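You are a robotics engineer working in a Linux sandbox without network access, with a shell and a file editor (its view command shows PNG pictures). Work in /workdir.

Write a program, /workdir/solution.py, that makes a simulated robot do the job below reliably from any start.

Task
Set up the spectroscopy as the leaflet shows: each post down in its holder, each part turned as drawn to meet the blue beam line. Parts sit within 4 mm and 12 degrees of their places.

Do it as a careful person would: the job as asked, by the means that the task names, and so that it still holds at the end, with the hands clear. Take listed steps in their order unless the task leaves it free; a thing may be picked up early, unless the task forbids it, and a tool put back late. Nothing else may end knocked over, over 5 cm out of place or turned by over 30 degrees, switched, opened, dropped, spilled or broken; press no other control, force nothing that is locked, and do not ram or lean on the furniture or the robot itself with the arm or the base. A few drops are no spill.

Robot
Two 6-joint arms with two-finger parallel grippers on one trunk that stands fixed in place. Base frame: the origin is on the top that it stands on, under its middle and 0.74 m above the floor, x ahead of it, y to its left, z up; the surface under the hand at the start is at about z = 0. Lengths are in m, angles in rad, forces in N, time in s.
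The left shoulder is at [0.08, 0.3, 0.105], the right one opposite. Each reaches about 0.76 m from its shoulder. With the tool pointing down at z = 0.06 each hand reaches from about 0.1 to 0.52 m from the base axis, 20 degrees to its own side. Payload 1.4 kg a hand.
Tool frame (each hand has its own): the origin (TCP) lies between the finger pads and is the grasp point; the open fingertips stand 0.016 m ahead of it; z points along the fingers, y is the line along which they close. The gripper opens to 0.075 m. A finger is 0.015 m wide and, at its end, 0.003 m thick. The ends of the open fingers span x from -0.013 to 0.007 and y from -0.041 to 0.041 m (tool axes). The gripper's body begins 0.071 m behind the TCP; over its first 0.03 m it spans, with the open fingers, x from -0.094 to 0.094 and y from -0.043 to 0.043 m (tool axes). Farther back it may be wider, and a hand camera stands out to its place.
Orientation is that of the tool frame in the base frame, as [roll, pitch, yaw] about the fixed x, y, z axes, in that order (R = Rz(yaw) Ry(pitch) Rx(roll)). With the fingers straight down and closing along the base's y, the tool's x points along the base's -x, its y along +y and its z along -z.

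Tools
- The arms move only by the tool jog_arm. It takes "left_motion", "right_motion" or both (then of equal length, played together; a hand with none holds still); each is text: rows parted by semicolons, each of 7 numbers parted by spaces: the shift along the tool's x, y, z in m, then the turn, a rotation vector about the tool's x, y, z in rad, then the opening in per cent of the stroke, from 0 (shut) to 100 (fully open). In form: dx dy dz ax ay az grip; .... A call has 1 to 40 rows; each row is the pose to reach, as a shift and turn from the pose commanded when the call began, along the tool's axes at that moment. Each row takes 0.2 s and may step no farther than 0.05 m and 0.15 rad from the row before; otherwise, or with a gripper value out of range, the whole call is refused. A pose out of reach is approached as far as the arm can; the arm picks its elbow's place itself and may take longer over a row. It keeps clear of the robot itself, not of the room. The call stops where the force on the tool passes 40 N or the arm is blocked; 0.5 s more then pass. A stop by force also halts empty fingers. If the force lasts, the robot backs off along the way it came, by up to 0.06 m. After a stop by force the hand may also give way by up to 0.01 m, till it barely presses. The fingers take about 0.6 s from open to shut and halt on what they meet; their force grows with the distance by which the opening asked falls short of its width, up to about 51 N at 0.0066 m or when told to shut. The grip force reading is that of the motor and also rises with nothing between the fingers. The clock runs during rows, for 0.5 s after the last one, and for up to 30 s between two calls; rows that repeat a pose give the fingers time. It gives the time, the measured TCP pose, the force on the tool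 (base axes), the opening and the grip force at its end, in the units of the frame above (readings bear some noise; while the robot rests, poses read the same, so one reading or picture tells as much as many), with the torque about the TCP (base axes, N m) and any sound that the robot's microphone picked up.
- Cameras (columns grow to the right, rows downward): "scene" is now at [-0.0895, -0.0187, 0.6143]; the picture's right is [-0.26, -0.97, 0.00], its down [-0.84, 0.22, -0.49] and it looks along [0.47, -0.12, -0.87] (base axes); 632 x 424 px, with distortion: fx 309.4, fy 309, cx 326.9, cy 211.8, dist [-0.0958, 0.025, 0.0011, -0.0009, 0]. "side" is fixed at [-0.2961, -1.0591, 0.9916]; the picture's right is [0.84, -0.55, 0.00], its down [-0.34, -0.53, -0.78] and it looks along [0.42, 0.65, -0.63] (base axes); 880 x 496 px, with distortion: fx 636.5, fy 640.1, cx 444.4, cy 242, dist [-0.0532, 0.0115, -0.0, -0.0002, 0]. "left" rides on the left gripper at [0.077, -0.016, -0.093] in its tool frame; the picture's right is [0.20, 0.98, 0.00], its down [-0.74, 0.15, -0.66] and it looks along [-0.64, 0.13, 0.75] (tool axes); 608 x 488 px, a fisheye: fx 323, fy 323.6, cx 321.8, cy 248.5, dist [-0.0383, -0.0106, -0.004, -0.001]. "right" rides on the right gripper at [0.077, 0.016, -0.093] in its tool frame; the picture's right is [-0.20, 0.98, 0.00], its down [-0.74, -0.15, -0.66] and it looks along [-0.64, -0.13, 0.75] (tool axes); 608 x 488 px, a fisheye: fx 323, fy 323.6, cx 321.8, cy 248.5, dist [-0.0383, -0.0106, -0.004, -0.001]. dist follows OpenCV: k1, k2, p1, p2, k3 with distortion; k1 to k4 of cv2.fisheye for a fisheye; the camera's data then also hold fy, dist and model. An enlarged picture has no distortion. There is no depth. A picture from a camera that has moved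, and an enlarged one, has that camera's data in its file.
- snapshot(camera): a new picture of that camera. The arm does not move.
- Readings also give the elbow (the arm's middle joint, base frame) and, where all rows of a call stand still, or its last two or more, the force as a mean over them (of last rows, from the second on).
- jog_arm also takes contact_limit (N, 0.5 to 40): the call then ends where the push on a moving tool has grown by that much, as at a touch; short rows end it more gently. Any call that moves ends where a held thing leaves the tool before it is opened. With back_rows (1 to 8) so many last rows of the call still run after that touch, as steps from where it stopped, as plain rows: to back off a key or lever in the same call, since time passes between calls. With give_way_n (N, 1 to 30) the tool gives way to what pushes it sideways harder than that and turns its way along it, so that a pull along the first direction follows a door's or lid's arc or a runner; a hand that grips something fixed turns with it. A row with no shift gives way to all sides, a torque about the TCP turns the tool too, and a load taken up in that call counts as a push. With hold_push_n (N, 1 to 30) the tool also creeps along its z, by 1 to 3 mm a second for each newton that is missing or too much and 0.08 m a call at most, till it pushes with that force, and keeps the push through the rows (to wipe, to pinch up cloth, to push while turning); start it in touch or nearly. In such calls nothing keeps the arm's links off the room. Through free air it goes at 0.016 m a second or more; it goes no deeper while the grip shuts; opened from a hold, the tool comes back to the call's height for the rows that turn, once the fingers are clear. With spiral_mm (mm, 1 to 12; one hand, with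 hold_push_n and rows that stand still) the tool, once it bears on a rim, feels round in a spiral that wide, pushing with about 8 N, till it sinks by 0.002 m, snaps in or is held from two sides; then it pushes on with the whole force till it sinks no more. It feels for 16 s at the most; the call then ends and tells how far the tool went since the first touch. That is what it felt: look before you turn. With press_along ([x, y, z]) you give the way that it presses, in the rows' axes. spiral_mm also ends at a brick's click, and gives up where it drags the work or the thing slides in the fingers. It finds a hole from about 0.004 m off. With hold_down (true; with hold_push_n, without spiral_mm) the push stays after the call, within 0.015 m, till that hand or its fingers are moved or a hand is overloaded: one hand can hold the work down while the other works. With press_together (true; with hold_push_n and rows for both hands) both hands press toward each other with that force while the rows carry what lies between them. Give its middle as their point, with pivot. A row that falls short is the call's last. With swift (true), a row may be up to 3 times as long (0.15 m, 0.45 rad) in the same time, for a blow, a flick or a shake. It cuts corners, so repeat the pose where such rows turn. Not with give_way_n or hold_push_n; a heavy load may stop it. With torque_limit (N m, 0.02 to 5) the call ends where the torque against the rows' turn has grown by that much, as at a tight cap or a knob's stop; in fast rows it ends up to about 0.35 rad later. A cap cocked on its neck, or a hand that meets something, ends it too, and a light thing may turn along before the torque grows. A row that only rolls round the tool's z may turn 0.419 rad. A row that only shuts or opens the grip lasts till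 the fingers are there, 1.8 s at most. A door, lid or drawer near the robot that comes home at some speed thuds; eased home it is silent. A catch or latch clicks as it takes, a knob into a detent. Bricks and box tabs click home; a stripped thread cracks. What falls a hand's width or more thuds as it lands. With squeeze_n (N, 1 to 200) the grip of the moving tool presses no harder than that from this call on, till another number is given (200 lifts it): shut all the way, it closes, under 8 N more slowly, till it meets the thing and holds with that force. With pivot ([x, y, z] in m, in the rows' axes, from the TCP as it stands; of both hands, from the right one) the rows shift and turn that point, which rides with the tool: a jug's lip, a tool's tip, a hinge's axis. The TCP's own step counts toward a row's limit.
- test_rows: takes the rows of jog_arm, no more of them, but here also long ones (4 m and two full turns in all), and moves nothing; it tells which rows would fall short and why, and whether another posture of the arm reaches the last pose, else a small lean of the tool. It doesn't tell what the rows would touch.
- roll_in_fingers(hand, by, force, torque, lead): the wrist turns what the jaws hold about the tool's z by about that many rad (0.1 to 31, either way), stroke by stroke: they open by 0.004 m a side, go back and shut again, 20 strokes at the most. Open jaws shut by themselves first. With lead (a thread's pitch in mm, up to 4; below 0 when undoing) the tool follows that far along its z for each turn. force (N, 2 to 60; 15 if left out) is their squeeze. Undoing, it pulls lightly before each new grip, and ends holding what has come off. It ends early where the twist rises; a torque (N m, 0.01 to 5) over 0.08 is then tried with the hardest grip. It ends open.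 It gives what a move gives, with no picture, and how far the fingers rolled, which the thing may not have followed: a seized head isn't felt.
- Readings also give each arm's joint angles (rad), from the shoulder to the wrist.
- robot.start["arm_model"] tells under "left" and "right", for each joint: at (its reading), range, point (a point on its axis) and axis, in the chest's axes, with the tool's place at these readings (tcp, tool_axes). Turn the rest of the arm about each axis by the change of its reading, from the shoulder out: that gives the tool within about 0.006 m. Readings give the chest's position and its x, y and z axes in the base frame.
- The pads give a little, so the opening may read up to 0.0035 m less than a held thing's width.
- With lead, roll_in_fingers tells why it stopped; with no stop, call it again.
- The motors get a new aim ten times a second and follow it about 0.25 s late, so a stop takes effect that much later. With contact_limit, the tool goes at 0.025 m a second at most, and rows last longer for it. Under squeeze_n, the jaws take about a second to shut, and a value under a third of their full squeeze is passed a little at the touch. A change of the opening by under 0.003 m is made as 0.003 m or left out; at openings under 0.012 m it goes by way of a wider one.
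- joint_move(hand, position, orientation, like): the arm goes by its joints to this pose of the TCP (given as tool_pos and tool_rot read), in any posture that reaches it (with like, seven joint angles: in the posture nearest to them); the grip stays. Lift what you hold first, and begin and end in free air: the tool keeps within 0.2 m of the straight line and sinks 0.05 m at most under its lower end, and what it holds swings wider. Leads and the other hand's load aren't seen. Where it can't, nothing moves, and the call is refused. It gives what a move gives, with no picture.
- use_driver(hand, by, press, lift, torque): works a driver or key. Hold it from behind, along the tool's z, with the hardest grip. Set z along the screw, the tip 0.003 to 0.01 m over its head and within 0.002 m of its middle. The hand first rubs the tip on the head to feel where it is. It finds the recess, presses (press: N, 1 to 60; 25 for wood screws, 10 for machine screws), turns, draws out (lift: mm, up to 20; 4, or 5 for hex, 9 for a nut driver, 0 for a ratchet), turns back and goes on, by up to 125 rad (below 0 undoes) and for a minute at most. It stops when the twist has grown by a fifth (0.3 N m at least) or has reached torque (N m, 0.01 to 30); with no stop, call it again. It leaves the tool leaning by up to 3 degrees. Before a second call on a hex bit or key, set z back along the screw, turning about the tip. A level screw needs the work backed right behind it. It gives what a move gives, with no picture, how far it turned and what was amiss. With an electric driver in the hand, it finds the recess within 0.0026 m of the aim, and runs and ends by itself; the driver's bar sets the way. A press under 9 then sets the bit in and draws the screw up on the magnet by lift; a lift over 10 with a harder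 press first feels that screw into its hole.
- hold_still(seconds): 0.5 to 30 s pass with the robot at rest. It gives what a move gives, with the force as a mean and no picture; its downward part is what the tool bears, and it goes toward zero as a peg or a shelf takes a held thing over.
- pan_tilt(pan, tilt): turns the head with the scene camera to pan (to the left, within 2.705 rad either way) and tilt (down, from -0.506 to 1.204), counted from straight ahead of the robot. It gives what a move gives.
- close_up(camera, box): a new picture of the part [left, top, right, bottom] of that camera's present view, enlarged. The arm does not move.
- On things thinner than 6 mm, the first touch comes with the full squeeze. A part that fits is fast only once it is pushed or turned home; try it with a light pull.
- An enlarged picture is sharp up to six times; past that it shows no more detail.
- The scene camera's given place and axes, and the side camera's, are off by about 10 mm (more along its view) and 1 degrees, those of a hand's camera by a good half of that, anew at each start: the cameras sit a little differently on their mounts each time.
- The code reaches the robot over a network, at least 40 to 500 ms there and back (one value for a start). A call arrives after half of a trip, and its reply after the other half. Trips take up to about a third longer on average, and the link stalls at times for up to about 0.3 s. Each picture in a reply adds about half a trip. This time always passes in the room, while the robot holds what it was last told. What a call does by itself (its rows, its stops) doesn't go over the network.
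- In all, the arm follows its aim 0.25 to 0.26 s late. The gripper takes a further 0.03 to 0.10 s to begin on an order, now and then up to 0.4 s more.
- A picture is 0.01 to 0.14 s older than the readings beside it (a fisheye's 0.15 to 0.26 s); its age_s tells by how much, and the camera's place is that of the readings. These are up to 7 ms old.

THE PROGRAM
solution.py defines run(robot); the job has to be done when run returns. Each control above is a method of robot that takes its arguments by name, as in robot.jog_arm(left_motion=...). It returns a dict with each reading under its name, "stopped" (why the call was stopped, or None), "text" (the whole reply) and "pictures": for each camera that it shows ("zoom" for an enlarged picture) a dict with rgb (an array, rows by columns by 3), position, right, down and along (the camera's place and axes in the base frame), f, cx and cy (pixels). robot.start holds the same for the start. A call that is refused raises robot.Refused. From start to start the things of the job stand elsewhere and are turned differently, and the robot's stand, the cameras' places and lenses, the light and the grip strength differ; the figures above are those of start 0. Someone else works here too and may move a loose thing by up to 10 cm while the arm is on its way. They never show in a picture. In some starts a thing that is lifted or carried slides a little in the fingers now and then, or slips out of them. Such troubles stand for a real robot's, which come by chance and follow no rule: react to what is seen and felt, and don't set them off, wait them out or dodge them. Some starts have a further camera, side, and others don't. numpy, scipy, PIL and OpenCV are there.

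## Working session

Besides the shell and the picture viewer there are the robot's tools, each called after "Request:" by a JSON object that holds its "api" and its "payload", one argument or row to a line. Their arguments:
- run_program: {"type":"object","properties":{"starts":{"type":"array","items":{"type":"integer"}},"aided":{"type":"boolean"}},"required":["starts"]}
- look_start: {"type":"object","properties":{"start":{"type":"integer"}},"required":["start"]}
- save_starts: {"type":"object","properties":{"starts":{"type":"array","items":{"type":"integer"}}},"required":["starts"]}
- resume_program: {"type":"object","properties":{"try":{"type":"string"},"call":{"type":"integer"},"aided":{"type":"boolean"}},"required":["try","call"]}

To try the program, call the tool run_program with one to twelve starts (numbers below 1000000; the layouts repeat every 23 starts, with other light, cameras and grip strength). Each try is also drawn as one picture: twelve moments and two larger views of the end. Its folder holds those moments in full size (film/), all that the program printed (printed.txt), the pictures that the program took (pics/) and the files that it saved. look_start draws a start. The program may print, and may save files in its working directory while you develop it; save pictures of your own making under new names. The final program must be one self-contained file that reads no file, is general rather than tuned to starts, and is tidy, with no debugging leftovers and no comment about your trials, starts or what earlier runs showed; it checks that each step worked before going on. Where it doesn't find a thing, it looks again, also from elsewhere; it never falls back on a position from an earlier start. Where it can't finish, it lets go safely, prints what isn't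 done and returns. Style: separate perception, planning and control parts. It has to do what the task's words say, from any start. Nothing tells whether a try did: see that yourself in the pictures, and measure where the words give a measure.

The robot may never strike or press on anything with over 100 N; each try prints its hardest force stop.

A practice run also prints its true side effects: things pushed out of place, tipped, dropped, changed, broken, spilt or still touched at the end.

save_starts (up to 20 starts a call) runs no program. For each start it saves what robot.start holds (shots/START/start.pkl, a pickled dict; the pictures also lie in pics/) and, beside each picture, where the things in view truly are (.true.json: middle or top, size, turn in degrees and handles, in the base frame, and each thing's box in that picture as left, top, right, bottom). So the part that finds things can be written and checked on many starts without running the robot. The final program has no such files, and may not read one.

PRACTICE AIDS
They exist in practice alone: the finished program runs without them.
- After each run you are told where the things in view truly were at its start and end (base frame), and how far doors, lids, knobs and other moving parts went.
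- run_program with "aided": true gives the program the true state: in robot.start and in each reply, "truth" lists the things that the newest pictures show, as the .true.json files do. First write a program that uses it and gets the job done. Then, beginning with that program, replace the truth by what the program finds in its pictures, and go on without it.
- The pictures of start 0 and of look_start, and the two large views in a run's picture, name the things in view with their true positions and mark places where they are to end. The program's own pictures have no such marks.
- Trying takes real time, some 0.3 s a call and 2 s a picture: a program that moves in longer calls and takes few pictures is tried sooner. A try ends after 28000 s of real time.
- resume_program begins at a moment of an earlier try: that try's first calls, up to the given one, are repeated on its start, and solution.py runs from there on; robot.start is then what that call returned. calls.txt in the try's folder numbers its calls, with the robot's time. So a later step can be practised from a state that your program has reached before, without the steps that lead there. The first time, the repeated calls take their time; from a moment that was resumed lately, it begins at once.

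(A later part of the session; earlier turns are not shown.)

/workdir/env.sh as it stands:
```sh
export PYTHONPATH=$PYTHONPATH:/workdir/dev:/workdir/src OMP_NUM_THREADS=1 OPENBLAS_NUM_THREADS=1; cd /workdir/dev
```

```bash
cd /workdir; . ./env.sh; grep -n "INJECT\|slid\|PLAN\|PRINT" ../runs/038_start185/log.txt | head -80; cat vw.py; cat ../src/plan.py
```

```text
91:[ 204  201] PLAN end mirror 12.9 R w50/66/66 lean 44/45 H0, R~ w44/60/60 lean 15/15 goal
111:[ 238  254] INJECT 1 False
114:[ 243  257] slid 0.5422439891264517 0.0508 [ 2.4 -0.2  1.7  0.9 58.4  0.4]
115:[ 243  257] PRINT the mirror slid in the fingers
116:[ 243  257] PLAN end mirror 10.1 R w50/0/66 lean 45/41 H0, R~ w44/60/60 lean 15/15 goal
138:[ 275  295] PLAN end mirror 5.6 R~ w44/60/60 lean 15/15 goal
160:[ 308  338] PLAN cradle 3.6 L w36/52/52 lean 14/15 goal
179:[ 341  387] INJECT 3 True
182:[ 346  391] slid 0.15 0.035 [ 3.  -0.3 11.6 -0.   0.  -0. ]
183:[ 346  391] PRINT the cradle slid in the fingers
199:[ 374  424] PLAN cradle 3.9 L w36/52/52 lean 15/15 goal
230:[ 417  479] PLAN cube table 3.9 L w32/48/48 lean 14/15 goal
247:[ 439  518] INJECT 5 False
250:[ 443  521] slid 0.44379036512903325 0.0314 [ 0.6  0.4 -0.2 -7.6 -1.2 -7.1]
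251:[ 443  521] PRINT the cube table slid in the fingers
252:[ 443  521] PLAN cube table 3.5 L w32/0/48 lean 15/14 goal
273:[ 486  560] PLAN back mirror 15.5 L w50/66/66 lean 14/15 table, R w50/66/66 lean 45/45 goal
304:[ 535  625] PLAN back mirror 8.6 R w50/66/66 lean 44/45 goal
325:[ 572  676] INJECT 7 False
328:[ 577  680] slid 0.5081609544668507 0.0508 [-0.6 -0.1  1.1 -2.6 -3.6 -2.1]
329:[ 577  680] PRINT the mirror slid in the fingers
330:[ 577  680] PLAN back mirror 5.6 R w50/0/66 lean 44/44 goal
356:[ 618  721] PLAN front mirror 25.8 R w50/66/66 lean 30/30 table, R w40/56/56 lean 6/6 table, R w50/66/66 lean 60/30 H4, L~ w44/60/60 lean 0/0 goal
357:[ 618  721] PLAN detector 3.7 R w36/52/52 lean 14/15 goal
395:[ 678  796] PLAN cube 11.0 R w20/36/36 lean 15/15 table, R w20/36/36 lean 15/14 goal
415:[ 713  846] INJECT 9 False
418:[ 718  849] slid 0.5780330248708113 0.0196 [  -5.8   -0.1   -4.5   -6.7 -838.4  -27.1]
419:[ 718  849] PRINT the cube slid in the fingers
420:[ 718  849] PLAN cube inf 
421:[ 719  849] PLAN cube inf 
440:[ 754  885] PRINT the cube is not where it was
485:[ 777  885] PRINT there is no free path
486:[ 778  885] PLAN cell 10.0 L w25/33/41 lean 15/15 goal
528:[ 799  910] PRINT there is no free path
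529:[ 799  910] PLAN cell 11.5 R w25/33/41 lean 14/14 goal
585:[ 827  931] PRINT there is no free path
586:[ 828  931] PLAN cell 13.1 R w25/41/41 lean 15/15 table, R w25/41/41 lean 15/14 goal
639:[ 855  931] PRINT there is no free path
640:[ 856  931] PLAN cell 16.8 R w25/33/41 lean 15/15 table, R w25/41/41 lean 15/14 goal
681:[ 885  931] PRINT there is no free path
682:[ 888  931] PLAN cell 18.0 L w25/33/41 lean 15/15 goal
732:[ 917  931] PRINT there is no free path
733:[ 918  931] PLAN cell 18.2 R w25/41/41 lean 15/15 table, R w25/41/41 lean 15/14 goal
798:[ 951  931] PRINT there is no free path
799:[ 953  931] PLAN cell 22.3 L w25/33/41 lean 15/15 table, R w25/41/41 lean 15/14 goal
800:[ 955  931] PLAN front mirror 27.4 R w50/66/66 lean 30/30 table, R w40/56/56 lean 6/6 table, R w50/66/66 lean 45/45 H4, L~ w44/60/60 lean 0/0 H4, L~ w44/60/60 lean 0/0 goal
801:[ 963  931] PLAN front mirror 26.2 R w50/66/66 lean 35/35 table, R w40/56/56 lean 1/1 table, R w50/66/66 lean 45/45 H4, L~ w44/60/60 lean 0/0 H4, L~ w44/60/60 lean 0/0 goal
834:[ 986  931] PRINT there is no free path
835:[ 992  931] PLAN front mirror 30.3 R w12/28/28 lean 56/53 table, R w40/56/56 lean 1/1 table, R w50/66/66 lean 45/45 H4, L~ w44/60/60 lean 0/0 H4, L~ w44/60/60 lean 0/0 goal
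900:[1023  931] PRINT there is no free path
901:[1028  931] PLAN front mirror 32.1 R w12/28/28 lean 42/44 table, L w12/28/28 lean 6/6 table, L w50/66/66 lean 40/50 H4, L~ w40/56/56 lean 10/10 goal
950:[1051  931] PRINT there is no free path
951:[1057  931] PLAN front mirror 36.4 R w50/66/66 lean 55/55 table, L w12/28/28 lean 6/6 table, L w50/66/66 lean 40/50 H4, L~ w40/56/56 lean 10/10 goal
987:[1079  931] PRINT there is no free path
988:[1087  931] PLAN front mirror 39.5 R w12/28/28 lean 56/53 table, R w40/56/56 lean 1/1 table, R w50/66/66 lean 45/45 H4, L~ w44/60/60 lean 0/0 H4, L~ w44/60/60 lean 0/0 goal
1040:[1112  931] PRINT there is no free path
1041:[1118  931] PLAN front mirror 40.3 R w50/66/66 lean 30/30 table, R w40/56/56 lean 1/1 table, R w50/66/66 lean 45/45 H4, L~ w44/60/60 lean 0/0 H4, L~ w44/60/60 lean 0/0 goal
1083:[1144  931] PRINT there is no free path
1084:[1150  931] PLAN front mirror 41.2 R w12/28/28 lean 48/52 table, R w50/66/66 lean 16/16 table, R w50/66/66 lean 45/45 H4, L~ w44/60/60 lean 0/0 H4, L~ w44/60/60 lean 0/0 goal
1142:[1180  931] PRINT there is no free path
1143:[1188  931] PLAN front mirror 46.6 R w12/28/28 lean 42/40 table, R w40/56/56 lean 1/1 table, R w50/66/66 lean 45/45 H4, L~ w44/60/60 lean 0/0 H4, L~ w44/60/60 lean 0/0 goal
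1188:[1212  931] PRINT there is no free path
1189:[1219  931] PLAN front mirror 49.4 R w12/28/28 lean 48/52 table, R w50/66/66 lean 16/16 table, R w50/66/66 lean 45/45 H4, L~ w44/60/60 lean 0/0 H4, L~ w44/60/60 lean 0/0 goal
1239:[1244  931] PRINT there is no free path
1240:[1250  931] PLAN front mirror 51.6 R w50/66/66 lean 55/55 table, L w12/28/28 lean 6/6 table, L w50/66/66 lean 40/50 H4, L~ w40/56/56 lean 10/10 goal
1279:[1272  931] PRINT there is no free path
1280:[1278  931] PLAN front mirror 53.5 R w12/28/28 lean 56/53 table, R w40/56/56 lean 1/1 table, R w50/66/66 lean 45/45 H4, L~ w44/60/60 lean 0/0 H4, L~ w44/60/60 lean 0/0 goal
1333:[1305  931] PRINT there is no free path
1334:[1310  931] PLAN front mirror 54.8 R w50/66/66 lean 30/30 table, R w40/56/56 lean 1/1 table, R w50/66/66 lean 45/45 H4, L~ w44/60/60 lean 0/0 H4, L~ w44/60/60 lean 0/0 goal
1381:[1335  931] PRINT there is no free path
1382:[1341  931] PLAN front mirror 58.7 R w12/28/28 lean 48/52 table, R w50/66/66 lean 16/16 table, R w50/66/66 lean 45/45 H4, L~ w44/60/60 lean 0/0 H4, L~ w44/60/60 lean 0/0 goal
1438:[1367  931] PRINT there is no free path
1439:[1372  931] PLAN front mirror inf 
1587:[1446  931] PRINT there is no free path
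1588:[1446  931] PLAN cube inf 
1625:[1464  931] PRINT there is no free path
1626:[1467  931] PLAN cell 22.3 L w25/33/41 lean 15/15 table, R w25/41/41 lean 15/14 goal
1667:[1487  931] PRINT there is no free path
1668:[1489  931] PLAN cell 22.3 R w25/33/41 lean 14/14 goal
1729:[1521  931] PRINT there is no free path
"""python vw.py run n1 n2 ...: crops of saved hand views with the fitted edges"""
from load import *
from goals import *
def loadv(run,n):
    f=glob.glob(f'/workdir/runs/{run}*/v{n:03d}_*.pkl') if not str(run).endswith('.pkl') else [run]
    d,things,extra=pickle.load(open(f[0],'rb')); v=View.__new__(View); v.__dict__.update(d); v.rgb=cv2.imdecode(d['rgb'],1)
    v.open,v.openings=np.full(v.rgb.shape[:2],255,np.uint8),0; return v,things,extra
def loadw(run):
    d=pickle.load(open(sorted(glob.glob(f'/workdir/runs/{run}*/world*.pkl'),key=lambda f:int(f.split('world')[-1][:-4]))[0],'rb')); W=World([np.array([.06,.3,0]),np.array([.06,-.3,0])]); W.put_board(d['board'])
    W.stands=[Thing(STANDS[k],p) for k,p in d['stands']]; W.leaflet=[Thing(LEAFLET,p) for p in d['leaflet']]; W.parts=[Thing(KINDS[k].shape,p,KINDS[k]) for k,p in d['parts']]; W.trodden=[p.centre[:2] for p in W.parts]; W.models=d['models']; return W
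def crop(v,things,size=420,pad=1.25,extra=(),gain=1.0,text=''):
    sh,w=things[0]; px=v.project(apply(w,sh.corners)); m=(px.min(0)+px.max(0))/2; h=np.ptp(px,axis=0).max()/2*pad; s=size/(2*h)
    A=np.array([[s,0,-s*(m[0]-h)],[0,s,-s*(m[1]-h)]]); im=cv2.warpAffine(v.rgb[...,::-1],A,(size,size),flags=cv2.INTER_CUBIC); im=np.clip(255*(im/255.)**(1/gain),0,255).astype(np.uint8)
    for k,(sh,w) in enumerate(list(things)+list(extra)):
        n,_=sh.seen_edges(apply(inverse(w),v.pose[:3,3]))
        for p in v.project(apply(w,sh.edge[n]))@A[:,:2].T+A[:,2]: cv2.circle(im,tuple(np.clip(p*8,-1e5,1e5).round().astype(int).tolist()),7,[(0,255,0),(255,255,0),(255,0,255)][min(k,2)],-1,cv2.LINE_AA,3)
    cv2.putText(im,text,(4,16),0,.5,(0,255,255),1); return im
if __name__=='__main__':
    import os
    ims=[]
    for n in map(int,sys.argv[2:]):
        v,t,e=loadv(sys.argv[1],n); ims.append(crop(v,[(KINDS[k].shape,w) for k,w in t],pad=float(os.environ.get('PAD',1.3)),gain=float(os.environ.get('GAIN',1.3)),text=str(n)))
    mont(ims,'/workdir/pics/a.png',min(3,len(ims)))
from space import *
#--
# ======================================================================
# Planning, part 2: grasps, and the transfers that take a part to its place
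# ======================================================================

BACK = 38 * MM
TIGHT = 2.5 * MM
TRANSFER_COST = 3.0
FEW_DIRECTIONS, MANY_DIRECTIONS = 24, 72
# How much wider than a part the fingers open, and where on their pads they take it, each with its cost.
SLACKS = ((16 * MM, 0.0), (8 * MM, 1.0))
PAD_POINTS = ((PAD, 0.0), (np.array([-0.5, 0, 11]) * MM, 0.9), (np.array([0.5, 0, 14.5]) * MM, 3.0))


class Grasp:
    """A pose of the tool in a part's frame. The part's own shape leaves the fingers so much slack."""

    def __init__(self, tool, width, slack, cost):
        self.tool, self.width, self.slack, self.cost = tool, width, slack, cost


@lru_cache(maxsize=None)
def grasps_of(kind, count):
    """Every way to bring the fingers to one of a kind's grips, from so many directions round each.

    Only the finer choice has those that come from under a part which usually stands."""
    grasps, shape = [], kind.shape
    from_under = count > FEW_DIRECTIONS or not kind.has_post or not kind.stands

    def is_clear(tool, balls):
        centres = apply(tool, balls[:, :3])
        near = np.all(np.abs(centres - shape.middle) < shape.high - shape.middle + 1.2 * balls[:, 3:] + MM, axis=1)
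        return not near.any() or (shape.distances(centres[near]) - 1.2 * balls[near, 3]).min() > MM

    def is_flat(point, axis, width, along):
        faces = point - 6 * MM * along + np.outer(SIGNS, axis) * width / 2
        return shape.depths(faces).min(1).max() < 0.7 * MM

    for point, axis, width, cost in kind.grips:
        shut = hand_balls(width + 3 * MM, 0)
        sweeps = [np.concatenate([hand_balls(width + slack * share, 0) - (0, 0, back, 0) for share in (0.6, 1)
                                  for back in (0, 7 * MM, 15 * MM, 25 * MM, BACK)]) for slack, _ in SLACKS]
        astray = np.concatenate([finger_balls(width + 8 * MM) + (x * MM, 0, z * MM, 0)
                                 for x, z in ((-3, 0), (3, 0), (0, 4))])
        first = unit(np.cross(axis, X if abs(axis[0]) < 0.9 else Y))
        directions = [turn(axis * 2 * np.pi * k / count) @ first for k in range(count)]
        for closing, along in ((sign * axis, direction) for sign in SIGNS for direction in directions):
            axes = np.c_[np.cross(closing, along), closing, along]
            for pad, surcharge in PAD_POINTS[:2 + is_flat(point, axis, width, along)]:
                tool = pose(point - axes @ pad, axes)
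                if (along[2] < 0.3 or from_under) and is_clear(tool, shut):
                    slack = next((slack for (slack, _), sweep in zip(SLACKS, sweeps) if is_clear(tool, sweep)), None)
                    surcharge += 4 * (kind.has_post and kind.stands and not is_clear(tool, astray))
                    grasps += [Grasp(tool, width, slack, cost + surcharge)] if slack else []
    return grasps


class Place:
    """A pose in which a part may be left: in a holder (by number), on carriers, or loose."""

    def __init__(self, where, cost=0.0, holder=None, carriers=(), final=False):
        self.pose, self.cost, self.holder, self.carriers, self.final = where, cost, holder, carriers, final
        self.lift = 41 * MM if holder is not None else 30 * MM


class Rating:
    """What each grasp costs each arm at a place: to hold the part there (0), and to lift it too (1).

    Till an entry is checked for room, its cost is the least that it could be."""

    def __init__(self, place, count):
        self.place, self.costs = place, np.full((2, 2, count), np.inf)
        self.q, self.openings = np.zeros((3, 2, count, 6), np.float32), np.zeros((2, count))
        self.checked, self.batch = np.zeros((2, count), bool), 8


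class Transfer:
    """One grasp of one arm takes a part from place to place, or swings it round in its holder."""

    def __init__(self, arm, grasp, source, target, openings, cost=0.0, swing=None):
        self.arm, self.grasp, self.source, self.target = arm, grasp, source, target
        self.openings, self.cost, self.swing = openings, cost, swing


def holder_of(world, part):
    """Number of the holder that a part's post is in, or None."""
    local = inverse(world.board) @ part.pose
    distances = np.linalg.norm(HOLDERS - local[:2, 3], axis=1)
    inside = distances.min() < 5 * MM and local[2, 2] > 0.98 and local[2, 3] < HOLDER_TOP - 5 * MM
    return int(distances.argmin()) if part.kind.has_post and inside else None


def in_holder(world, number, yaw):
    return world.board @ pose((*HOLDERS[number], HOLDER_FLOOR), turn(Z * yaw))


class Planner:
    """Finds the cheapest chain of transfers that brings one part to one of its goals.

    Shunned are tool poses (arm, pose, cost) at which something went wrong before. Ignored things count as absent."""

    def __init__(self, world, arms, space_of, part, grasps, shunned, ignored=()):
        self.world, self.arms, self.space_of, self.part = world, arms, space_of, part
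        self.grasps, self.shunned, self.ignored = list(grasps), shunned, [part, *ignored]
        self.bearer = next((arm for arm in arms if arm.held is part), None)
        if self.bearer:
            self.grasps.append(Grasp(inverse(self.bearer.hold), self.bearer.grasp.width, self.bearer.grasp.slack, 0.0))
        self.tools, self.widths, self.slacks, self.own_costs = (
            np.array([getattr(grasp, name) for grasp in self.grasps]) for name in ("tool", "width", "slack", "cost"))
        self.start = self.rate(Place(part.pose, holder=None if self.bearer else holder_of(world, part),
                                     carriers=world.under(part)))
        self.riders = [rider for rider in world.riders(part) if rider not in ignored]
        if self.riders:
            self.start.costs[1] = np.inf
        if self.bearer:
            self.start.costs[:], self.start.checked[:] = np.inf, True
            self.start.costs[1, arms.index(self.bearer), -1] = 0

    def rate(self, place):
        """Rates the grasps at a place by reach, by lean and by how flatly the camera looks."""
        rating, tools = Rating(place, len(self.grasps)), place.pose @ self.tools
        tips = np.array([(x, y, 15.5, 0) for x in (-5.3, 6.6) for y in (-1, 1)]) * MM
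        heights = [moved_balls(tools, balls)[..., 2] - balls[:, 3] for balls in (tips, HAND_CORNERS)]
        floor = BOARD_TOP if place.holder is not None else 0.0
        numbers = np.flatnonzero((heights[0].min(1) - np.abs(tools[:, 2, 1]) * self.widths / 2 > floor)
                                 & (heights[1].min(1) > floor) & (tools[:, 2, 2] < -0.07))
        tools = tools[numbers]
        for side, arm in enumerate(self.arms):
            q, margins = arm.solve(np.array([tools, tools @ pose(-Z * BACK), pose(Z * place.lift) @ tools]))
            margins = np.minimum.accumulate(np.where(np.abs(q - q[0]).max(2) < 0.8, margins, -1))[1:]
            lean = np.arccos(-tools[:, 2, 2].clip(-1, 1))
            cost = (lean / 0.9) ** 2 + self.own_costs[numbers] / 2
            cost += 2 * ramp(lean, 0.7, 1.3) * (place.holder is not None)
            cost += 1.2 * ramp(tools[:, 2, :3] @ unit(arm.model.camera[:3, 3] - PAD), 0.65, 0.25)
            for tool, surcharge in ((tool, surcharge) for other, tool, surcharge in self.shunned if other is arm):
                apart = np.linalg.norm((tools - tool)[:, :3] / (0.6, 0.6, 0.6, 0.03), axis=(1, 2))
                cost = cost + surcharge * np.exp(-apart ** 2)
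            rating.q[:, side, numbers] = q
            rating.costs[:, side, numbers] = np.where(margins > 0.03, cost + 1.5 * ramp(margins, 0.15, 0.03), np.inf)
        return rating

    def check(self, rating, side, order):
        """Adds the cost of lacking room and sight to a batch of an arm's grasps, taken in this order."""
        numbers = order[~rating.checked[side, order] & np.isfinite(rating.costs[0, side, order])][:rating.batch]
        rating.checked[side, numbers], rating.batch = True, min(2 * rating.batch, 128)
        arm, place = self.arms[side], rating.place
        space, least = self.space_of(arm, self.ignored, place.carriers), np.full((2, len(numbers)), np.inf)
        lens, tools, widths = arm.model.camera[:3, 3], place.pose @ self.tools[numbers], self.widths[numbers]
        shut = np.zeros(len(numbers))
        for width in np.unique(widths):
            shut[widths == width] = space.room(moved_balls(tools[widths == width], finger_balls(width)))
        for slack, surcharge in SLACKS:
            openings = np.minimum(widths + slack, STROKE)
            worth = (self.slacks[numbers] >= slack) & (least[1] > surcharge + 0.5)
            for opening in np.unique(openings[worth]):
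                some = np.flatnonzero(worth & (openings == opening))
                taken, backed, lifted = rating.q[:, side, numbers[some]].astype(float)
                q = np.r_[np.linspace(taken, backed, 4), [lifted]].reshape(-1, 6)
                room, own = np.minimum.accumulate(space.gaps(q, opening)[:2].reshape(2, 5, -1), axis=1)[:, -2:]
                room = np.minimum(room, shut[some])
                costs = 5 * ramp(room, 15 * MM, TIGHT) ** 2 + 5 * ramp(own, 25 * MM, 4 * MM) ** 2 + surcharge
                costs += 14 * ramp(room, TIGHT, MM) + 14 * ramp(own, 4 * MM, -MM)
                costs[(room < MM) | (own < -MM)] = np.inf
                better = (costs[1] < least[1, some]) | (np.isinf(least[1, some]) & (costs[0] < least[0, some]))
                least[:, some[better]], rating.openings[side, numbers[some[better]]] = costs[:, better], opening
        sight = np.array([(*(lens + share * (PAD - lens)), (4 + 10 * share) * MM) for share in (0.25, 0.4, 0.55, 0.7)])
        least += 4 * ramp(space.room(moved_balls(tools, sight)), 0, -10 * MM)
        if place.holder is not None or place.final:
            cameras = arm.model.tool(rating.q[2, side, numbers].astype(float)) @ arm.model.camera
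            sights = apply(self.world.board, DOTS) - cameras[:, None, :3, 3]
            dots = ((unit(sights) @ cameras[:, :3, 2:3])[..., 0] > 0.8).sum(1)
            least += 2 * ramp(dots, 25, 5)
        rating.costs[:, side, numbers] += least

    def cost_of_picking(self):
        while True:
            costs = self.start.costs[1]
            side, number = np.unravel_index(np.argmin(costs), costs.shape)
            if self.start.checked[side, number] or np.isinf(costs[side, number]):
                return costs[side, number]
            self.check(self.start, side, np.argsort(costs[side], kind="stable"))

    def links(self, source, ratings):
        """The best transfer from a rated place to each of the others: (target, cost, costs, ratings passed, swing)."""
        for target in ratings:
            yield target, source.costs[1] + target.costs[1], [source, target], None
        ring = [rating for rating in ratings if rating.place.holder == source.place.holder is not None]
        for sign in SIGNS:
            swings = [(sign * (heading(r.place.pose) - heading(source.place.pose)) + 0.01) % (2 * np.pi) - 0.01
                      for r in ring]
            passed, last_swing, worst = [source], 0.0, source.costs[0]
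            for swing, target in sorted(zip(swings, ring), key=lambda pair: pair[0]):
                if swing - last_swing > 0.6:
                    break
                steady = np.abs(target.q[0] - passed[-1].q[0]).max(2) < 1.0
                worst = np.where(steady, np.maximum(worst, target.costs[0]), np.inf)
                passed, last_swing = passed + [target], swing
                yield target, source.costs[0] + worst + 0.2 * swing - 1.0, passed, sign * swing

    def shortest(self, ratings, limit):
        """Cost and links of the cheapest chain by the ratings as they stand."""
        chains, done = {self.start: (0.0, [])}, set()
        to_come = TRANSFER_COST - 1 + min(rating.costs[0].min() for rating in ratings if rating.place.final), 0.0
        while len(done) < len(chains):
            source = min((r for r in chains if r not in done), key=lambda r: chains[r][0] + to_come[r.place.final])
            cost, chain = chains[source]
            if source.place.final:
                return cost, chain
            done.add(source)
            for target, costs, passed, swing in self.links(source, ratings):
                total = cost + TRANSFER_COST + costs.min() + target.place.cost
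                if total + to_come[target.place.final] < limit and total < chains.get(target, (np.inf,))[0]:
                    chains[target] = (total, chain + [(costs, passed, swing)])
        return np.inf, []

    def cheapest(self, ratings, limit=60.0):
        """Checks the room along the cheapest chain till one holds. Gives its cost and its transfers."""
        while True:
            cost, chain = self.shortest(ratings, limit)
            transfers, sure = [], True
            for costs, passed, swing in chain:
                side, number = np.unravel_index(np.argmin(costs), costs.shape)
                for rating in passed:
                    if not rating.checked[side, number]:
                        self.check(rating, side, np.argsort(costs[side], kind="stable"))
                        sure = False
                ends = passed[0], passed[-1]
                transfers.append(Transfer(self.arms[side], self.grasps[number], *(end.place for end in ends),
                                          [end.openings[side, number] for end in ends], costs[side, number], swing))
            if sure:
                return cost, transfers

    def is_free(self, place, margin):
        points, holder = apply(place.pose, self.part.shape.hull_points), place.holder
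        passed = [self.world.plate, *self.ignored, *self.riders, *place.carriers]
        return all(thing.shape.distances(apply(inverse(thing.pose), points)).min() > margin
                   for thing in self.world.things(but=passed + ([] if holder is None else [self.world.holders[holder]]))
                   if np.linalg.norm(thing.centre - points[0]) < thing.shape.radius + 0.15)

    def holder_places(self, number, yaws, cost):
        places = [Place(in_holder(self.world, number, yaw), cost, number) for yaw in yaws]
        return [place for place in places if self.is_free(place, 3 * MM)]

    def table_spots(self):
        """Free spots of the table, among the things that are known to stand on it."""
        things, kind = self.world.things(but=[self.part]), self.part.kind
        hull = ConvexHull([thing.centre[:2] for thing in things + [self.part]] + self.world.trodden).equations
        spots, chosen = grid_over(((0.15, 0.55), (-0.6, 0.6)), 0.02), []
        spots = spots[(spots[:, :2] @ hull[:, :2].T + hull[:, 2]).max(1) < 0]
        room = np.min([thing.shape.distances(apply(inverse(thing.pose), spots + Z * z)) for thing in things
                       for z in (0.02, 0.07)], axis=0)
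        room = np.minimum(room - kind.shape.radius, 0.05)
        for wish in [self.part.centre] + [(x, y * s, 0) for x, y in ((0.25, 0.05), (0.35, 0.35)) for s in SIGNS]:
            apart = np.min([np.linalg.norm(spots - other, axis=1) for other in chosen + [Z]], axis=0)
            chosen.append(spots[np.argmax(room - 0.15 * np.linalg.norm(spots - wish, axis=1) - (apart < 0.08))])
        return chosen

    def table_places(self):
        """Places on the table, with the part lying as it does or, by a quarter turn at most, nearer to its usual way.

        To lay down a part that stands on its post is costly, and to balance it on its post is the last resort."""
        shape, kind, up = self.part.shape, self.part.kind, self.part.pose[2, :3]
        rests = [rest @ twin[:3, :3] for rest in kind.usual_rests + kind.other_rests for twin in kind.symmetries]
        steady = [rest for rest in rests if not kind.has_post or rest[2, 2] < 0.9]
        present = max(steady, key=lambda rest: rest[2] @ up)
        usual = kind.usual_rests[0] if not kind.has_post or not kind.stands else present
        between = max(steady, key=lambda rest: min(rest[2] @ up, rest[2] @ kind.usual_rests[0][2]))
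        chosen = [usual] if kind.name == "cell" and abs(up[0]) < 0.5 else [present, between, usual]
        chosen += [np.eye(3)] * (kind.has_post and kind.stands)
        chosen = [rest for k, rest in enumerate(chosen) if all(rest[2] @ other[2] < 0.99 for other in chosen[:k])]
        poses = [pose(spot - rotation @ shape.middle * (1, 1, 0) - Z * lowest(shape, pose(rotation=rotation)), rotation)
                 for spot in self.table_spots() for rotation in (spin @ rest for rest in chosen for spin in spins(8))]
        places = [Place(where, 1.5 + kind.has_post * (10.0 if where[2, 2] > 0.9 else 4.5 * (up[2] > 0.9)))
                  for where in poses]
        return [place for place in places if self.is_free(place, 10 * MM) and PLATE.distances(
            apply(inverse(self.world.board) @ place.pose, shape.hull_points) * (1, 1, 0) + Z * 0.015).min() > 5 * MM]

    def spare_places(self, barred=None):
        """Places to leave the part in for a while: empty holders other than the barred one, and the table."""
        taken = [barred] + [holder_of(self.world, part) for part in self.world.parts if not part.held]
        numbers = [number for number in range(len(HOLDERS)) if number not in taken and self.part.kind.has_post]
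        return [place for number in numbers
                for place in self.holder_places(number, np.arange(6) * np.pi / 3, 1.0)] + self.table_places()

    def leave(self, places):
        """Transfers that bring the part to any one of the places."""
        ratings = [self.rate(Place(p.pose, p.cost, p.holder, p.carriers, final=True)) for p in places]
        transfers = self.cheapest(ratings)[1] if places else []
        for transfer in transfers:
            transfer.target = next(place for place in places if place.pose is transfer.target.pose)
        return transfers

    def plan(self, goals, thorough):
        """Cost and transfers to one of the goals, by way of other places only where that pays."""
        if not self.is_free(goals[0], MM):
            return np.inf, []
        ratings, own = [self.rate(goal) for goal in goals], goals[0].holder
        best = self.cheapest(ratings)
        if own is not None and (best[0] > TRANSFER_COST + 5 or self.start.place.holder == own):
            yaw = heading(inverse(self.world.board) @ goals[0].pose)
            yaws = [yaw + k * np.pi / 6 for k in range(12) if k % (12 // self.part.kind.fold)]
            ratings += [self.rate(place) for place in self.holder_places(own, yaws, 0.0)]
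            best = self.cheapest(ratings)
        if thorough and best[0] > 2 * TRANSFER_COST + 6 and np.isfinite(self.start.costs[1]).any():
            ratings += [self.rate(place) for place in self.spare_places(own)]
            best = self.cheapest(ratings, min(best[0] + 0.01, 60.0))
        return best
```

```bash
cd /workdir; . ./env.sh; sed -n 396,490p ../runs/038_start185/log.txt | cut -c1-220; grep -n "" ../runs/038_start185/calls.txt | awk -F: '$1>0' | sed -n '1,3p'; cat tracer.py
```

```text
[ 679  800]    mv r 2 d 0.0 err [-0.3  0.1  0. ] [-0.  -0.1  0.1] F [0.9 0.8 1.7] w 36.4   
[ 684  810]    mv r 30 d 321.6 err [-0.8  1.2  0.2] [ 0.4 -0.9  0.2] F [ 2.6 -1.7  0.8] w 36.4   
[ 685  812]    mv r 5 d 0.0 err [-1.4  1.7 -0.4] [ 0.4  0.2 -0.1] F [-1.9 -1.5 -1.8] w 36.4   
[ 686  812]   line 0 [ 66 -24   0   0   0   0   0   0   0   0   0   0]
[ 686  812]   registered [-1.2  0.5  0.5] 2
[ 686  812]   update cube 0.66 sight 0.97 [-0.2 -0.4  0. ] [-0.2  0.4 -0. ] at [ 161.6 -279.2   10.2] v045_cube
[ 688  816]    mv r 10 d 21.2 err [ 1.9 -1.2  0.6] [-0.  -0.3  0.2] F [ 0.4 -1.2  0.7] w 36.4   
[ 690  819]    mv r 8 d 0.0 err [ 1.5 -1.1  0.5] [-0.2 -0.4  0.1] F [ 1.6 -0.9  0.2] w 36.4   
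[ 690  819]   line 0 [ 64 -26   0   0   0   0   0   0   0   0   0   0]
[ 690  819]   registered [-0.5  0.1  0.2] 2
[ 690  819]   update cube 0.64 sight 0.97 [-0.1 -0.2 -0.2] [-0.3  0.2 -0.1] at [ 161.5 -279.3   10. ] v046_cube
[ 692  824]    mv r 15 d 39.1 err [-1.   0.2  0.2] [0.1 0.2 0.1] F [ 0.5  0.9 -0.6] w 36.4   
[ 694  826]    mv r 2 d 0.0 err [ 0.  -0.   0.1] [ 0. -0.  0.] F [ 0.1 -0.2  0.2] w 19.6   
[ 695  828]    mv r 1 d 0.0 err [ 0.  -0.   0.1] [ 0. -0.  0.] F [-0.3  0.7 -0.9] w 19.6   
[ 695  828]  closed cube width 19.6 of 20.0 [-1.1  0.2  0.2] [0.1 0.3 0.1]
[ 698  831]    mv r 13 d 29.6 err [ 0.8 -0.8 -0.9] [-0.2  0.  -0.2] F [-0.2 -0.9 -1.6] w 19.6   
[ 700  831]   inhand 0.60 0.60 [-1.2 -0.4 -0.8] [-0.2  0.6 -0. ] v047_held
[ 710  843]    mv r 30 d 301.4 err [1.4 1.1 0.4] [0.2 0.1 0. ] F [-1.3 -0.6  1.1] w 19.6   
[ 712  846]    mv r 8 d 14.1 err [-1.5  0.3 -2.4] [ 0.3  0.5 -0.1] F [ 0.5 -0.7 -1. ] w 19.6   
[ 713  846] INJECT 9 False
[ 715  848]    mv r 2 d 0.0 err [0.  0.  0.1] [ 0. -0. -0.] F [ 1.  -0.2  0.1] w 19.6   
[ 716  849]    mv r 1 d 0.0 err [0.  0.  0.1] [ 0. -0. -0.] F [ 0.8 -0.1 -0.2] w 19.6   
[ 718  849] slid 0.5780330248708113 0.0196 [  -5.8   -0.1   -4.5   -6.7 -838.4  -27.1]
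[ 718  849] PRINT the cube slid in the fingers
[ 718  849] PLAN cube inf 
[ 719  849] PLAN cube inf 
[ 724  849]    route 17 lack 3.8
[ 730  862]    mv r 30 d 281.6 err [ 2.2 -0.2 -1.1] [-0.5 -1.5  0.2] F [ 2.6 -1.   0.4] w 19.6   
[ 732  864]    mv r 12 d 34.3 err [ 3.  -0.1  8.6] [-1.9 -4.4 -0.3] F [ 0.2 -0.8 -0.3] w 19.6  !! stopped in row 6 (right hand): the arm was blocked; the commanded pose is now the measured one | ['right hand out of reach
[ 733  865]    mv r 2 d 0.0 err [-0.   0.  -0.1] [-0.   0.  -0.1] F [-0.3 -0.4  0.1] w 19.6   
[ 734  866]    mv r 1 d 0.0 err [-0.  -0.1 -0.1] [-0.   0.  -0.1] F [-0.4 -0.2 -0.3] w 19.6   
[ 736  869]    mv r 9 d 9.1 err [ 3.1 -1.4  9.1] [ 0.7 -0.1 -0.7] F [ 1.9 -3.5  6.6] w 19.6   
[ 738  869]   inhand 0.53 0.53 [-0.7  0.1  0.5] [-0.  -0.2  0.1] v048_held
[ 742  874]    mv r 12 d 30.9 err [ 1.8 -3.  32.3] [ 0.9  2.4 -0.2] F [ 0.9 -3.2 12.6] w 19.6   
[ 743  874]   inhand 0.52 0.52 [-0.  0.  0.] [0. 0. 0.] v049_held
[ 746  877]    mv r 8 d 0.0 err [ 2.1 -3.1 32.7] [ 0.5  2.8 -0.3] F [ 2.2 -6.4 15.4] w 19.5   
[ 749  880]    mv r 9 d 9.3 err [ 2.7 -3.3 42.5] [ 0.8  3.1 -0.3] F [-2.1 -1.7 12.6] w 19.6   
[ 749  880]  down to -2.5 [ 0.2 -2.6 41. ] [ 0.7  3.1 -0.3] F [-2.1 -1.7 12.6]
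[ 750  881]    mv r 1 d 42.7 err [ 1.5 -0.6  1.8] [-0.5 -0.1 -0.1] F [ 1.6 -0.9  2.9] w 19.6  !! None | ['right hand out of reach, approached as far as the arm can: row 1 (row 1: joint 4 at its end (1 is at the shoulder)
[ 751  882]    mv r 2 d 0.0 err [-0.7  0.7  0.2] [ 0.1  0.1 -0. ] F [ 0.4 -0.6  3.7] w 29.6   
[ 752  885]    mv r 16 d 57.0 err [-42.3  29.9  37.5] [ 6.2 12.4 -0.1] F [ 2.   0.3 -0.2] w 29.6  !! stopped in row 8 (right hand): the arm was blocked; the commanded pose is now the measured one | ['stops so far: 2', 's
[ 753  885]   line 0 [12  0  0  0  0  0  0  0  0  0  0  0]
[ 753  885]   registered [-4.9  3.4  0.8] 1
[ 754  885]   update cube 0.03 sight 0.70 [-6.2  1.8  0.8] [ 0.2 -0.1 -0. ] at [ 155.5 -277.    11. ] v050_cube
[ 754  885] PRINT the cube is not where it was
[ 755  885]    refused (row 3: joint 4 at its end (1 is at the shoulder); short by 0.005 m and 0.07 rad; another 
[ 756  885]    refused (row 3: joint 4 at its end (1 is at the shoulder); short by 0.005 m and 0.07 rad; another 
[ 756  885]    refused (row 2: joint 4 at its end (1 is at the shoulder); short by 0.005 m and 0.052 rad; another
[ 757  885]    refused (row 2: joint 4 at its end (1 is at the shoulder); short by 0.004 m and 0.07 rad; another 
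[ 757  885]    refused (row 2: joint 4 at its end (1 is at the shoulder); short by 0.01 m and 0.105 rad; another 
[ 758  885]    refused (row 2: joint 4 at its end (1 is at the shoulder); short by 0.01 m and 0.122 rad; another 
[ 758  885]    refused (row 2: joint 4 at its end (1 is at the shoulder); short by 0.013 m and 0.122 rad; another
[ 759  885]    refused (row 2: joint 4 at its end (1 is at the shoulder); short by 0.005 m and 0.07 rad; another 
[ 759  885]    refused (row 2: joint 4 at its end (1 is at the shoulder); short by 0.005 m and 0.07 rad; another 
[ 760  885]    refused (row 2: joint 4 at its end (1 is at the shoulder); short by 0.007 m and 0.07 rad; another 
[ 760  885]    refused (row 2: joint 4 at its end (1 is at the shoulder); short by 0.004 m and 0.07 rad; another 
[ 761  885]    refused (row 2: joint 4 at its end (1 is at the shoulder); short by 0.004 m and 0.052 rad; another
[ 761  885]    refused (row 2: joint 4 at its end (1 is at the shoulder); short by 0.005 m and 0.07 rad; another 
[ 762  885]    refused (row 2: joint 4 at its end (1 is at the shoulder); short by 0.009 m and 0.122 rad; another
[ 762  885]    refused (row 2: joint 4 at its end (1 is at the shoulder); short by 0.005 m and 0.07 rad; another 
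[ 763  885]    refused (row 2: joint 4 at its end (1 is at the shoulder); short by 0.011 m and 0.122 rad; another
[ 763  885]    refused (row 2: joint 4 at its end (1 is at the shoulder); short by 0.01 m and 0.105 rad; another 
[ 764  885]    refused (row 2: joint 4 at its end (1 is at the shoulder); short by 0.005 m and 0.07 rad; another 
[ 764  885]    refused (row 2: joint 4 at its end (1 is at the shoulder); short by 0.014 m and 0.175 rad; another
[ 765  885]    refused (row 2: joint 4 at its end (1 is at the shoulder); short by 0.004 m and 0.052 rad; another
[ 765  885]    refused (row 2: joint 4 at its end (1 is at the shoulder); short by 0.005 m and 0.07 rad; another 
[ 766  885]    refused (row 2: joint 4 at its end (1 is at the shoulder); short by 0.005 m and 0.07 rad; another 
[ 767  885]    refused (row 2: joint 4 at its end (1 is at the shoulder); short by 0.016 m and 0.175 rad; another
[ 767  885]    refused (row 2: joint 4 at its end (1 is at the shoulder); short by 0.004 m and 0.052 rad; another
[ 768  885]    refused (row 2: joint 4 at its end (1 is at the shoulder); short by 0.005 m and 0.07 rad; another 
[ 768  885]    refused (row 2: joint 4 at its end (1 is at the shoulder); short by 0.006 m and 0.087 rad; another
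[ 768  885]    refused (row 2: joint 4 at its end (1 is at the shoulder); short by 0.005 m and 0.07 rad; another 
[ 769  885]    refused (row 2: joint 4 at its end (1 is at the shoulder); short by 0.004 m and 0.052 rad; another
[ 770  885]    refused (row 2: joint 4 at its end (1 is at the shoulder); short by 0.005 m and 0.07 rad; another 
[ 770  885]    refused (row 2: joint 4 at its end (1 is at the shoulder); short by 0.013 m and 0.087 rad; another
[ 771  885]    refused (row 2: joint 4 at its end (1 is at the shoulder); short by 0.005 m and 0.087 rad; another
[ 771  885]    refused (row 2: joint 4 at its end (1 is at the shoulder); short by 0.005 m and 0.07 rad; another 
[ 772  885]    refused (row 2: joint 4 at its end (1 is at the shoulder); short by 0.004 m and 0.052 rad; another
[ 772  885]    refused (row 2: joint 4 at its end (1 is at the shoulder); short by 0.005 m and 0.07 rad; another 
[ 773  885]    refused (row 2: joint 4 at its end (1 is at the shoulder); short by 0.005 m and 0.07 rad; another 
[ 773  885]    refused (row 2: joint 4 at its end (1 is at the shoulder); short by 0.004 m and 0.052 rad; another
[ 774  885]    refused (row 2: joint 4 at its end (1 is at the shoulder); short by 0.005 m and 0.07 rad; another 
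[ 774  885]    refused (row 2: joint 4 at its end (1 is at the shoulder); short by 0.014 m and 0.14 rad; another 
[ 775  885]    refused (row 2: joint 4 at its end (1 is at the shoulder); short by 0.003 m and 0.052 rad; another
[ 776  885]    refused (row 2: joint 4 at its end (1 is at the shoulder); short by 0.005 m and 0.07 rad; another 
[ 776  885]    refused (row 2: joint 4 at its end (1 is at the shoulder); short by 0.007 m and 0.087 rad; another
[ 777  885]    refused (row 2: joint 4 at its end (1 is at the shoulder); short by 0.009 m and 0.07 rad; another 
[ 777  885]    refused (row 2: joint 4 at its end (1 is at the shoulder); short by 0.005 m and 0.07 rad; another 
[ 777  885]    route 176 lack 10.1
[ 777  885] PRINT there is no free path
[ 778  885] PLAN cell 10.0 L w25/33/41 lean 15/15 goal
[ 779  910]    mv l 2 d 0.0 err [-2.7  1.6  6.7] [-0.3 -1.3  0.6] F [ 0.6  0.6 -0.2] w 33.5   
[ 780  910]    refused (row 3: joint 4 at its end (1 is at the shoulder); short by 0.005 m and 0.07 rad; another 
[ 780  910]    refused (row 3: joint 4 at its end (1 is at the shoulder); short by 0.005 m and 0.07 rad; another 
[ 781  910]    refused (row 2: joint 4 at its end (1 is at the shoulder); short by 0.005 m and 0.052 rad; another
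1:1 5.2 s jog_arm
2:2 10.6 s jog_arm
3:3 12.0 s pan_tilt
"""dev logging behind the trace() hook; the log goes to log.txt in the run's folder"""
import time,pickle,os
from job import *
np.set_printoptions(precision=1,suppress=True,linewidth=200)
T0=time.time(); F=open('log.txt','w'); N=[0]; CLOCK=[0]; MOVES=[]; ST=[0]
def log(*a): print('[%4.0f %4.0f]'%(time.time()-T0,CLOCK[0]),*a,file=F,flush=True)
def e6(e): return '%s %s'%(e[:3]*1e3,np.degrees(e[3:]))
def packed(view): p=view.__dict__; return {k:(cv2.imencode('.png',p[k])[1] if k=='rgb' else p[k]) for k in('rgb','size','focal','centre','lens','dist','stated','pose')}
def shot(view,things,tag,extra=None):
    N[0]+=1; name='v%03d_%s'%(N[0],tag.replace(' ',''))
    p=view.__dict__; pickle.dump(({k:(cv2.imencode('.png',p[k])[1] if k=='rgb' else p[k]) for k in('rgb','size','focal','centre','lens','dist','stated','pose')},[(k,w) for k,w in things],extra),open(name+'.pkl','wb')); return name
def dump_world(s,name):
    W=s.world; pickle.dump(dict(board=W.board,stands=[(STANDS.index(t.shape),t.pose) for t in W.stands],leaflet=[t.pose for t in W.leaflet],parts=[(p.kind.name,p.pose) for p in W.parts],models=[(a.model.errors,a.model.camera) for a in s.arms]),open(name,'wb'))
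def describe(t):
    T=t.target; return '%s%s w%d/%d/%d lean %d/%d %s'%(t.arm.side[0].upper(),'~' if t.swing is not None else '',t.grasp.width*1e3,t.openings[0]*1e3,t.openings[1]*1e3,*(np.degrees(np.arccos(-(p.pose@t.grasp.tool)[2,2])) for p in(t.source,T)),'goal' if T.final else 'H%d'%T.holder if T.holder is not None else 'table')
def hook(tag,*a):
    if tag=='move':
        arm,path,leads,r=a; start=arm.aim; pressing=False; arm.force=np.array(r[arm.side+'_force']); CLOCK[0]=r.get('time',0); want=arm.chain.forward(path[-1]); e=pose_error(arm.chain.forward(arm.q),want,np.zeros(3))
        MOVES.append((arm.side,start,arm.lead,np.array(path),np.array(leads),arm.q.copy(),arm.held is not None,arm.force,arm.width))
        bad=r['stopped'] or 'out of reach' in r['text']
        log('   mv',arm.side[0],len(path),'d %.1f'%(gap(arm.chain.forward(start),want)[0]*1e3),'err',e6(e),'F',arm.force,'w %.1f'%(arm.width*1e3),'P' if pressing else '',('!! %s | %s'%(r['stopped'],[l for l in r['text'].split('\n') if 'reach' in l or 'stop' in l.lower()])) if bad else '',[l for l in r['text'].split('\n') if 'sound' in l.lower() or 'heard' in l] or '')
    elif tag=='cand': log('  cand',a[0],a[1],'%.2f %.2f w%.1f'%a[2:5],a[5].centre*1e3)
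    elif tag=='fixture': log('  fixture %.2f'%a[0],None if a[1] is None else a[1][:2,3]*1e3)
    elif tag=='calshot': log('  calshot %.2f'%a[0])
    elif tag=='calibrated':
        m=a[0].model; log('calibrated',a[0].side,m.errors*1e3,(m.camera-m.stated_camera)[:3,3]*1e3)
        log('    res',np.array([np.linalg.norm(pose_error(m.tool(q)@m.camera,c,p)[:3]) for q,c,p in m.sightings])*1e3)
    elif tag=='world':
        s=a[0]
        if not os.path.exists('standpoints.pkl'): pickle.dump([([packed(v) for v in vs],[b if not isinstance(b,Thing) else (1 if b.shape is FINGERS[1] else -1,b.pose) for b in bs]) for vs,bs in a[1]],open('standpoints.pkl','wb'))
        dump_world(s,'world%d.pkl'%N[0]); log('world',len(s.world.stands),len(s.world.leaflet),[(k.name,c) for k,c in missing_kinds(s.world)])
        for p in s.world.parts: log('    ',p.kind.name,p.centre*1e3,p.pose[2,:3],round(np.degrees(heading(p.pose))))
    elif tag=='dots': arm,cam,point=a; log('  dots',e6(pose_error(cam,arm.tool@arm.model.camera,apply(inverse(cam),point))))
    elif tag=='update':
        v,p,g,sc,ins=a; log('  update',p.kind.name,'%.2f sight %.2f'%(sc,ins),e6(pose_error(g.pose,p.pose,p.shape.middle)),'at',g.centre*1e3,shot(v,[(p.kind.name,g.pose)],p.kind.name))
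    elif tag=='closed': arm,p,g,t=a; log(' closed',p.kind.name,'width %.1f of %.1f'%(arm.width*1e3,g.width*1e3),e6(pose_error(arm.tool,t,PAD)))
    elif tag=='line': log('  line',np.argmax(a[0]),np.round(a[0]*100).astype(int))
    elif tag=='steady': ST[0]=a[0]
    elif tag=='inhand':
        arm,v,w,f,sc=a; log('  inhand %.2f %.2f'%(ST[0],sc)+' SLID'*f,e6(pose_error(inverse(arm.tool)@w,arm.hold,arm.held.shape.middle)),shot(v,[(arm.held.kind.name,w)],'held',(arm.tool,arm.width,arm.hold)))
    elif tag=='down': log(' down to %.1f'%(a[1]*1e3),e6(a[2]),'F',a[0].force)
    elif tag=='plan':
        log('PLAN',a[0],'%.1f'%a[1][0],', '.join(map(describe,a[1][2])))
    elif tag=='permits':
        if 'short' in a[0]: log('   refused',a[0][a[0].index('('):][:90])
    elif tag=='route':
        if a[1]>.001 or a[0]>16: log('   route',a[0],'lack %.1f'%(a[1]*1e3))
    elif tag=='registered':
        if np.abs(a[0][:3,3]).max()>0: log('  registered',a[0][:3,3]*1e3,a[1])
    elif tag=='holders': log('  holders',a[0],np.round(a[1]*100).astype(int))
    elif tag=='review': log('  review',a[0].kind.name,'%.2f w%.1f'%a[2:4],e6(pose_error(a[1].pose,a[0].pose,a[0].shape.middle)))
    elif tag=='skip': pass
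    elif tag=='error': import traceback; log('ERROR',traceback.format_exc())
    else: log(tag,*a)
HOOK[0]=hook
def finish(): import resource; log('RSS',resource.getrusage(0).ru_maxrss//1024,'CPU',round(time.process_time())); pickle.dump(MOVES,open('moves.pkl','wb'))
```

```bash
cd /workdir; . ./env.sh; cat ../runs/036_start161/solution.py; awk '$2>845 && $2<886.5' ../runs/038_start185/calls.txt | head -70 | tr '\n' ';'; ls ../runs/038_start185/world*; grep -n "class .*Trouble\|class Lost\|class Slid\|class Barred\|class Changed" -A8 ../src/geom.py | head -70; cat ed.py
```

```text
import cv2
def run(robot):
    print({k:v for k,v in robot.start.items() if k.startswith('right')})
    r=robot.snapshot(camera='right')
    for o in r.get('truth',[]):
        if 'cube' in o['name']: print(o)
    z=robot.close_up(camera='right',box=[240,110,400,270])
    cv2.imwrite('probe_r.png',z['pictures']['zoom']['rgb'][...,::-1])
    robot.pan_tilt(pan=0.0,tilt=1.0)
    s=robot.snapshot(camera='scene')
    for o in s.get('truth',[]):
        if 'cube' in o['name']: print(o)
423 845.9 s jog_arm;424 846.3 s snapshot;425 847.8 s jog_arm;426 849.1 s jog_arm;427 849.5 s snapshot;428 852.5 s test_rows;429 853.0 s test_rows;430 853.5 s test_rows;431 854.0 s test_rows;432 854.5 s test_rows;433 861.5 s jog_arm;434 863.5 s jog_arm;435 864.9 s jog_arm;436 866.1 s jog_arm;437 866.5 s test_rows;438 869.3 s jog_arm;439 869.7 s snapshot;440 873.7 s jog_arm;441 874.1 s snapshot;442 877.3 s jog_arm;443 880.0 s jog_arm;444 881.1 s jog_arm;445 882.5 s jog_arm;446 885.1 s jog_arm;447 885.6 s snapshot;../runs/038_start185/world0.pkl
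14:class Trouble(Exception):
15-    """A step did not go as planned. Trying it the same way again counts as costlier by so much."""
16-
17-    cost = 2.0
18-
19-
20:class Barred(Trouble):
21-    """The arm can't get to a pose."""
22-
23-    cost = 8.0
24-
25-
26:class Changed(Trouble):
27-    """Things are not as they were when the step was planned."""
28-
29-    cost = 0.3
30-
31-
32:class Slid(Changed):
33-    """A part has slid far in the fingers. How it hangs now may or may not have been made out."""
34-
35-    def __init__(self, part, made_out):
36-        super().__init__(f"the {part.kind.name} slid in the fingers")
37-        self.made_out = made_out
38-
39-
40:class BoardInDoubt(Trouble):
41-    """The breadboard may not be where it was."""
42-
43-    cost = 1.0
44-
45-
46:class Lost(Trouble):
47-    """A part is not where it was thought to be."""
48-
49-    def __init__(self, part, how):
50-        super().__init__(f"the {part.kind.name} {how}")
51-        self.part = part
52-
53-
54-# ======================================================================
def sub(f,a,b):
    f='/workdir/src/%s.py'%f if '/' not in f else f
    s=open(f).read(); assert s.count(a)==1,(f,s.count(a),a); open(f,'w').write(s.replace(a,b,1))
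```

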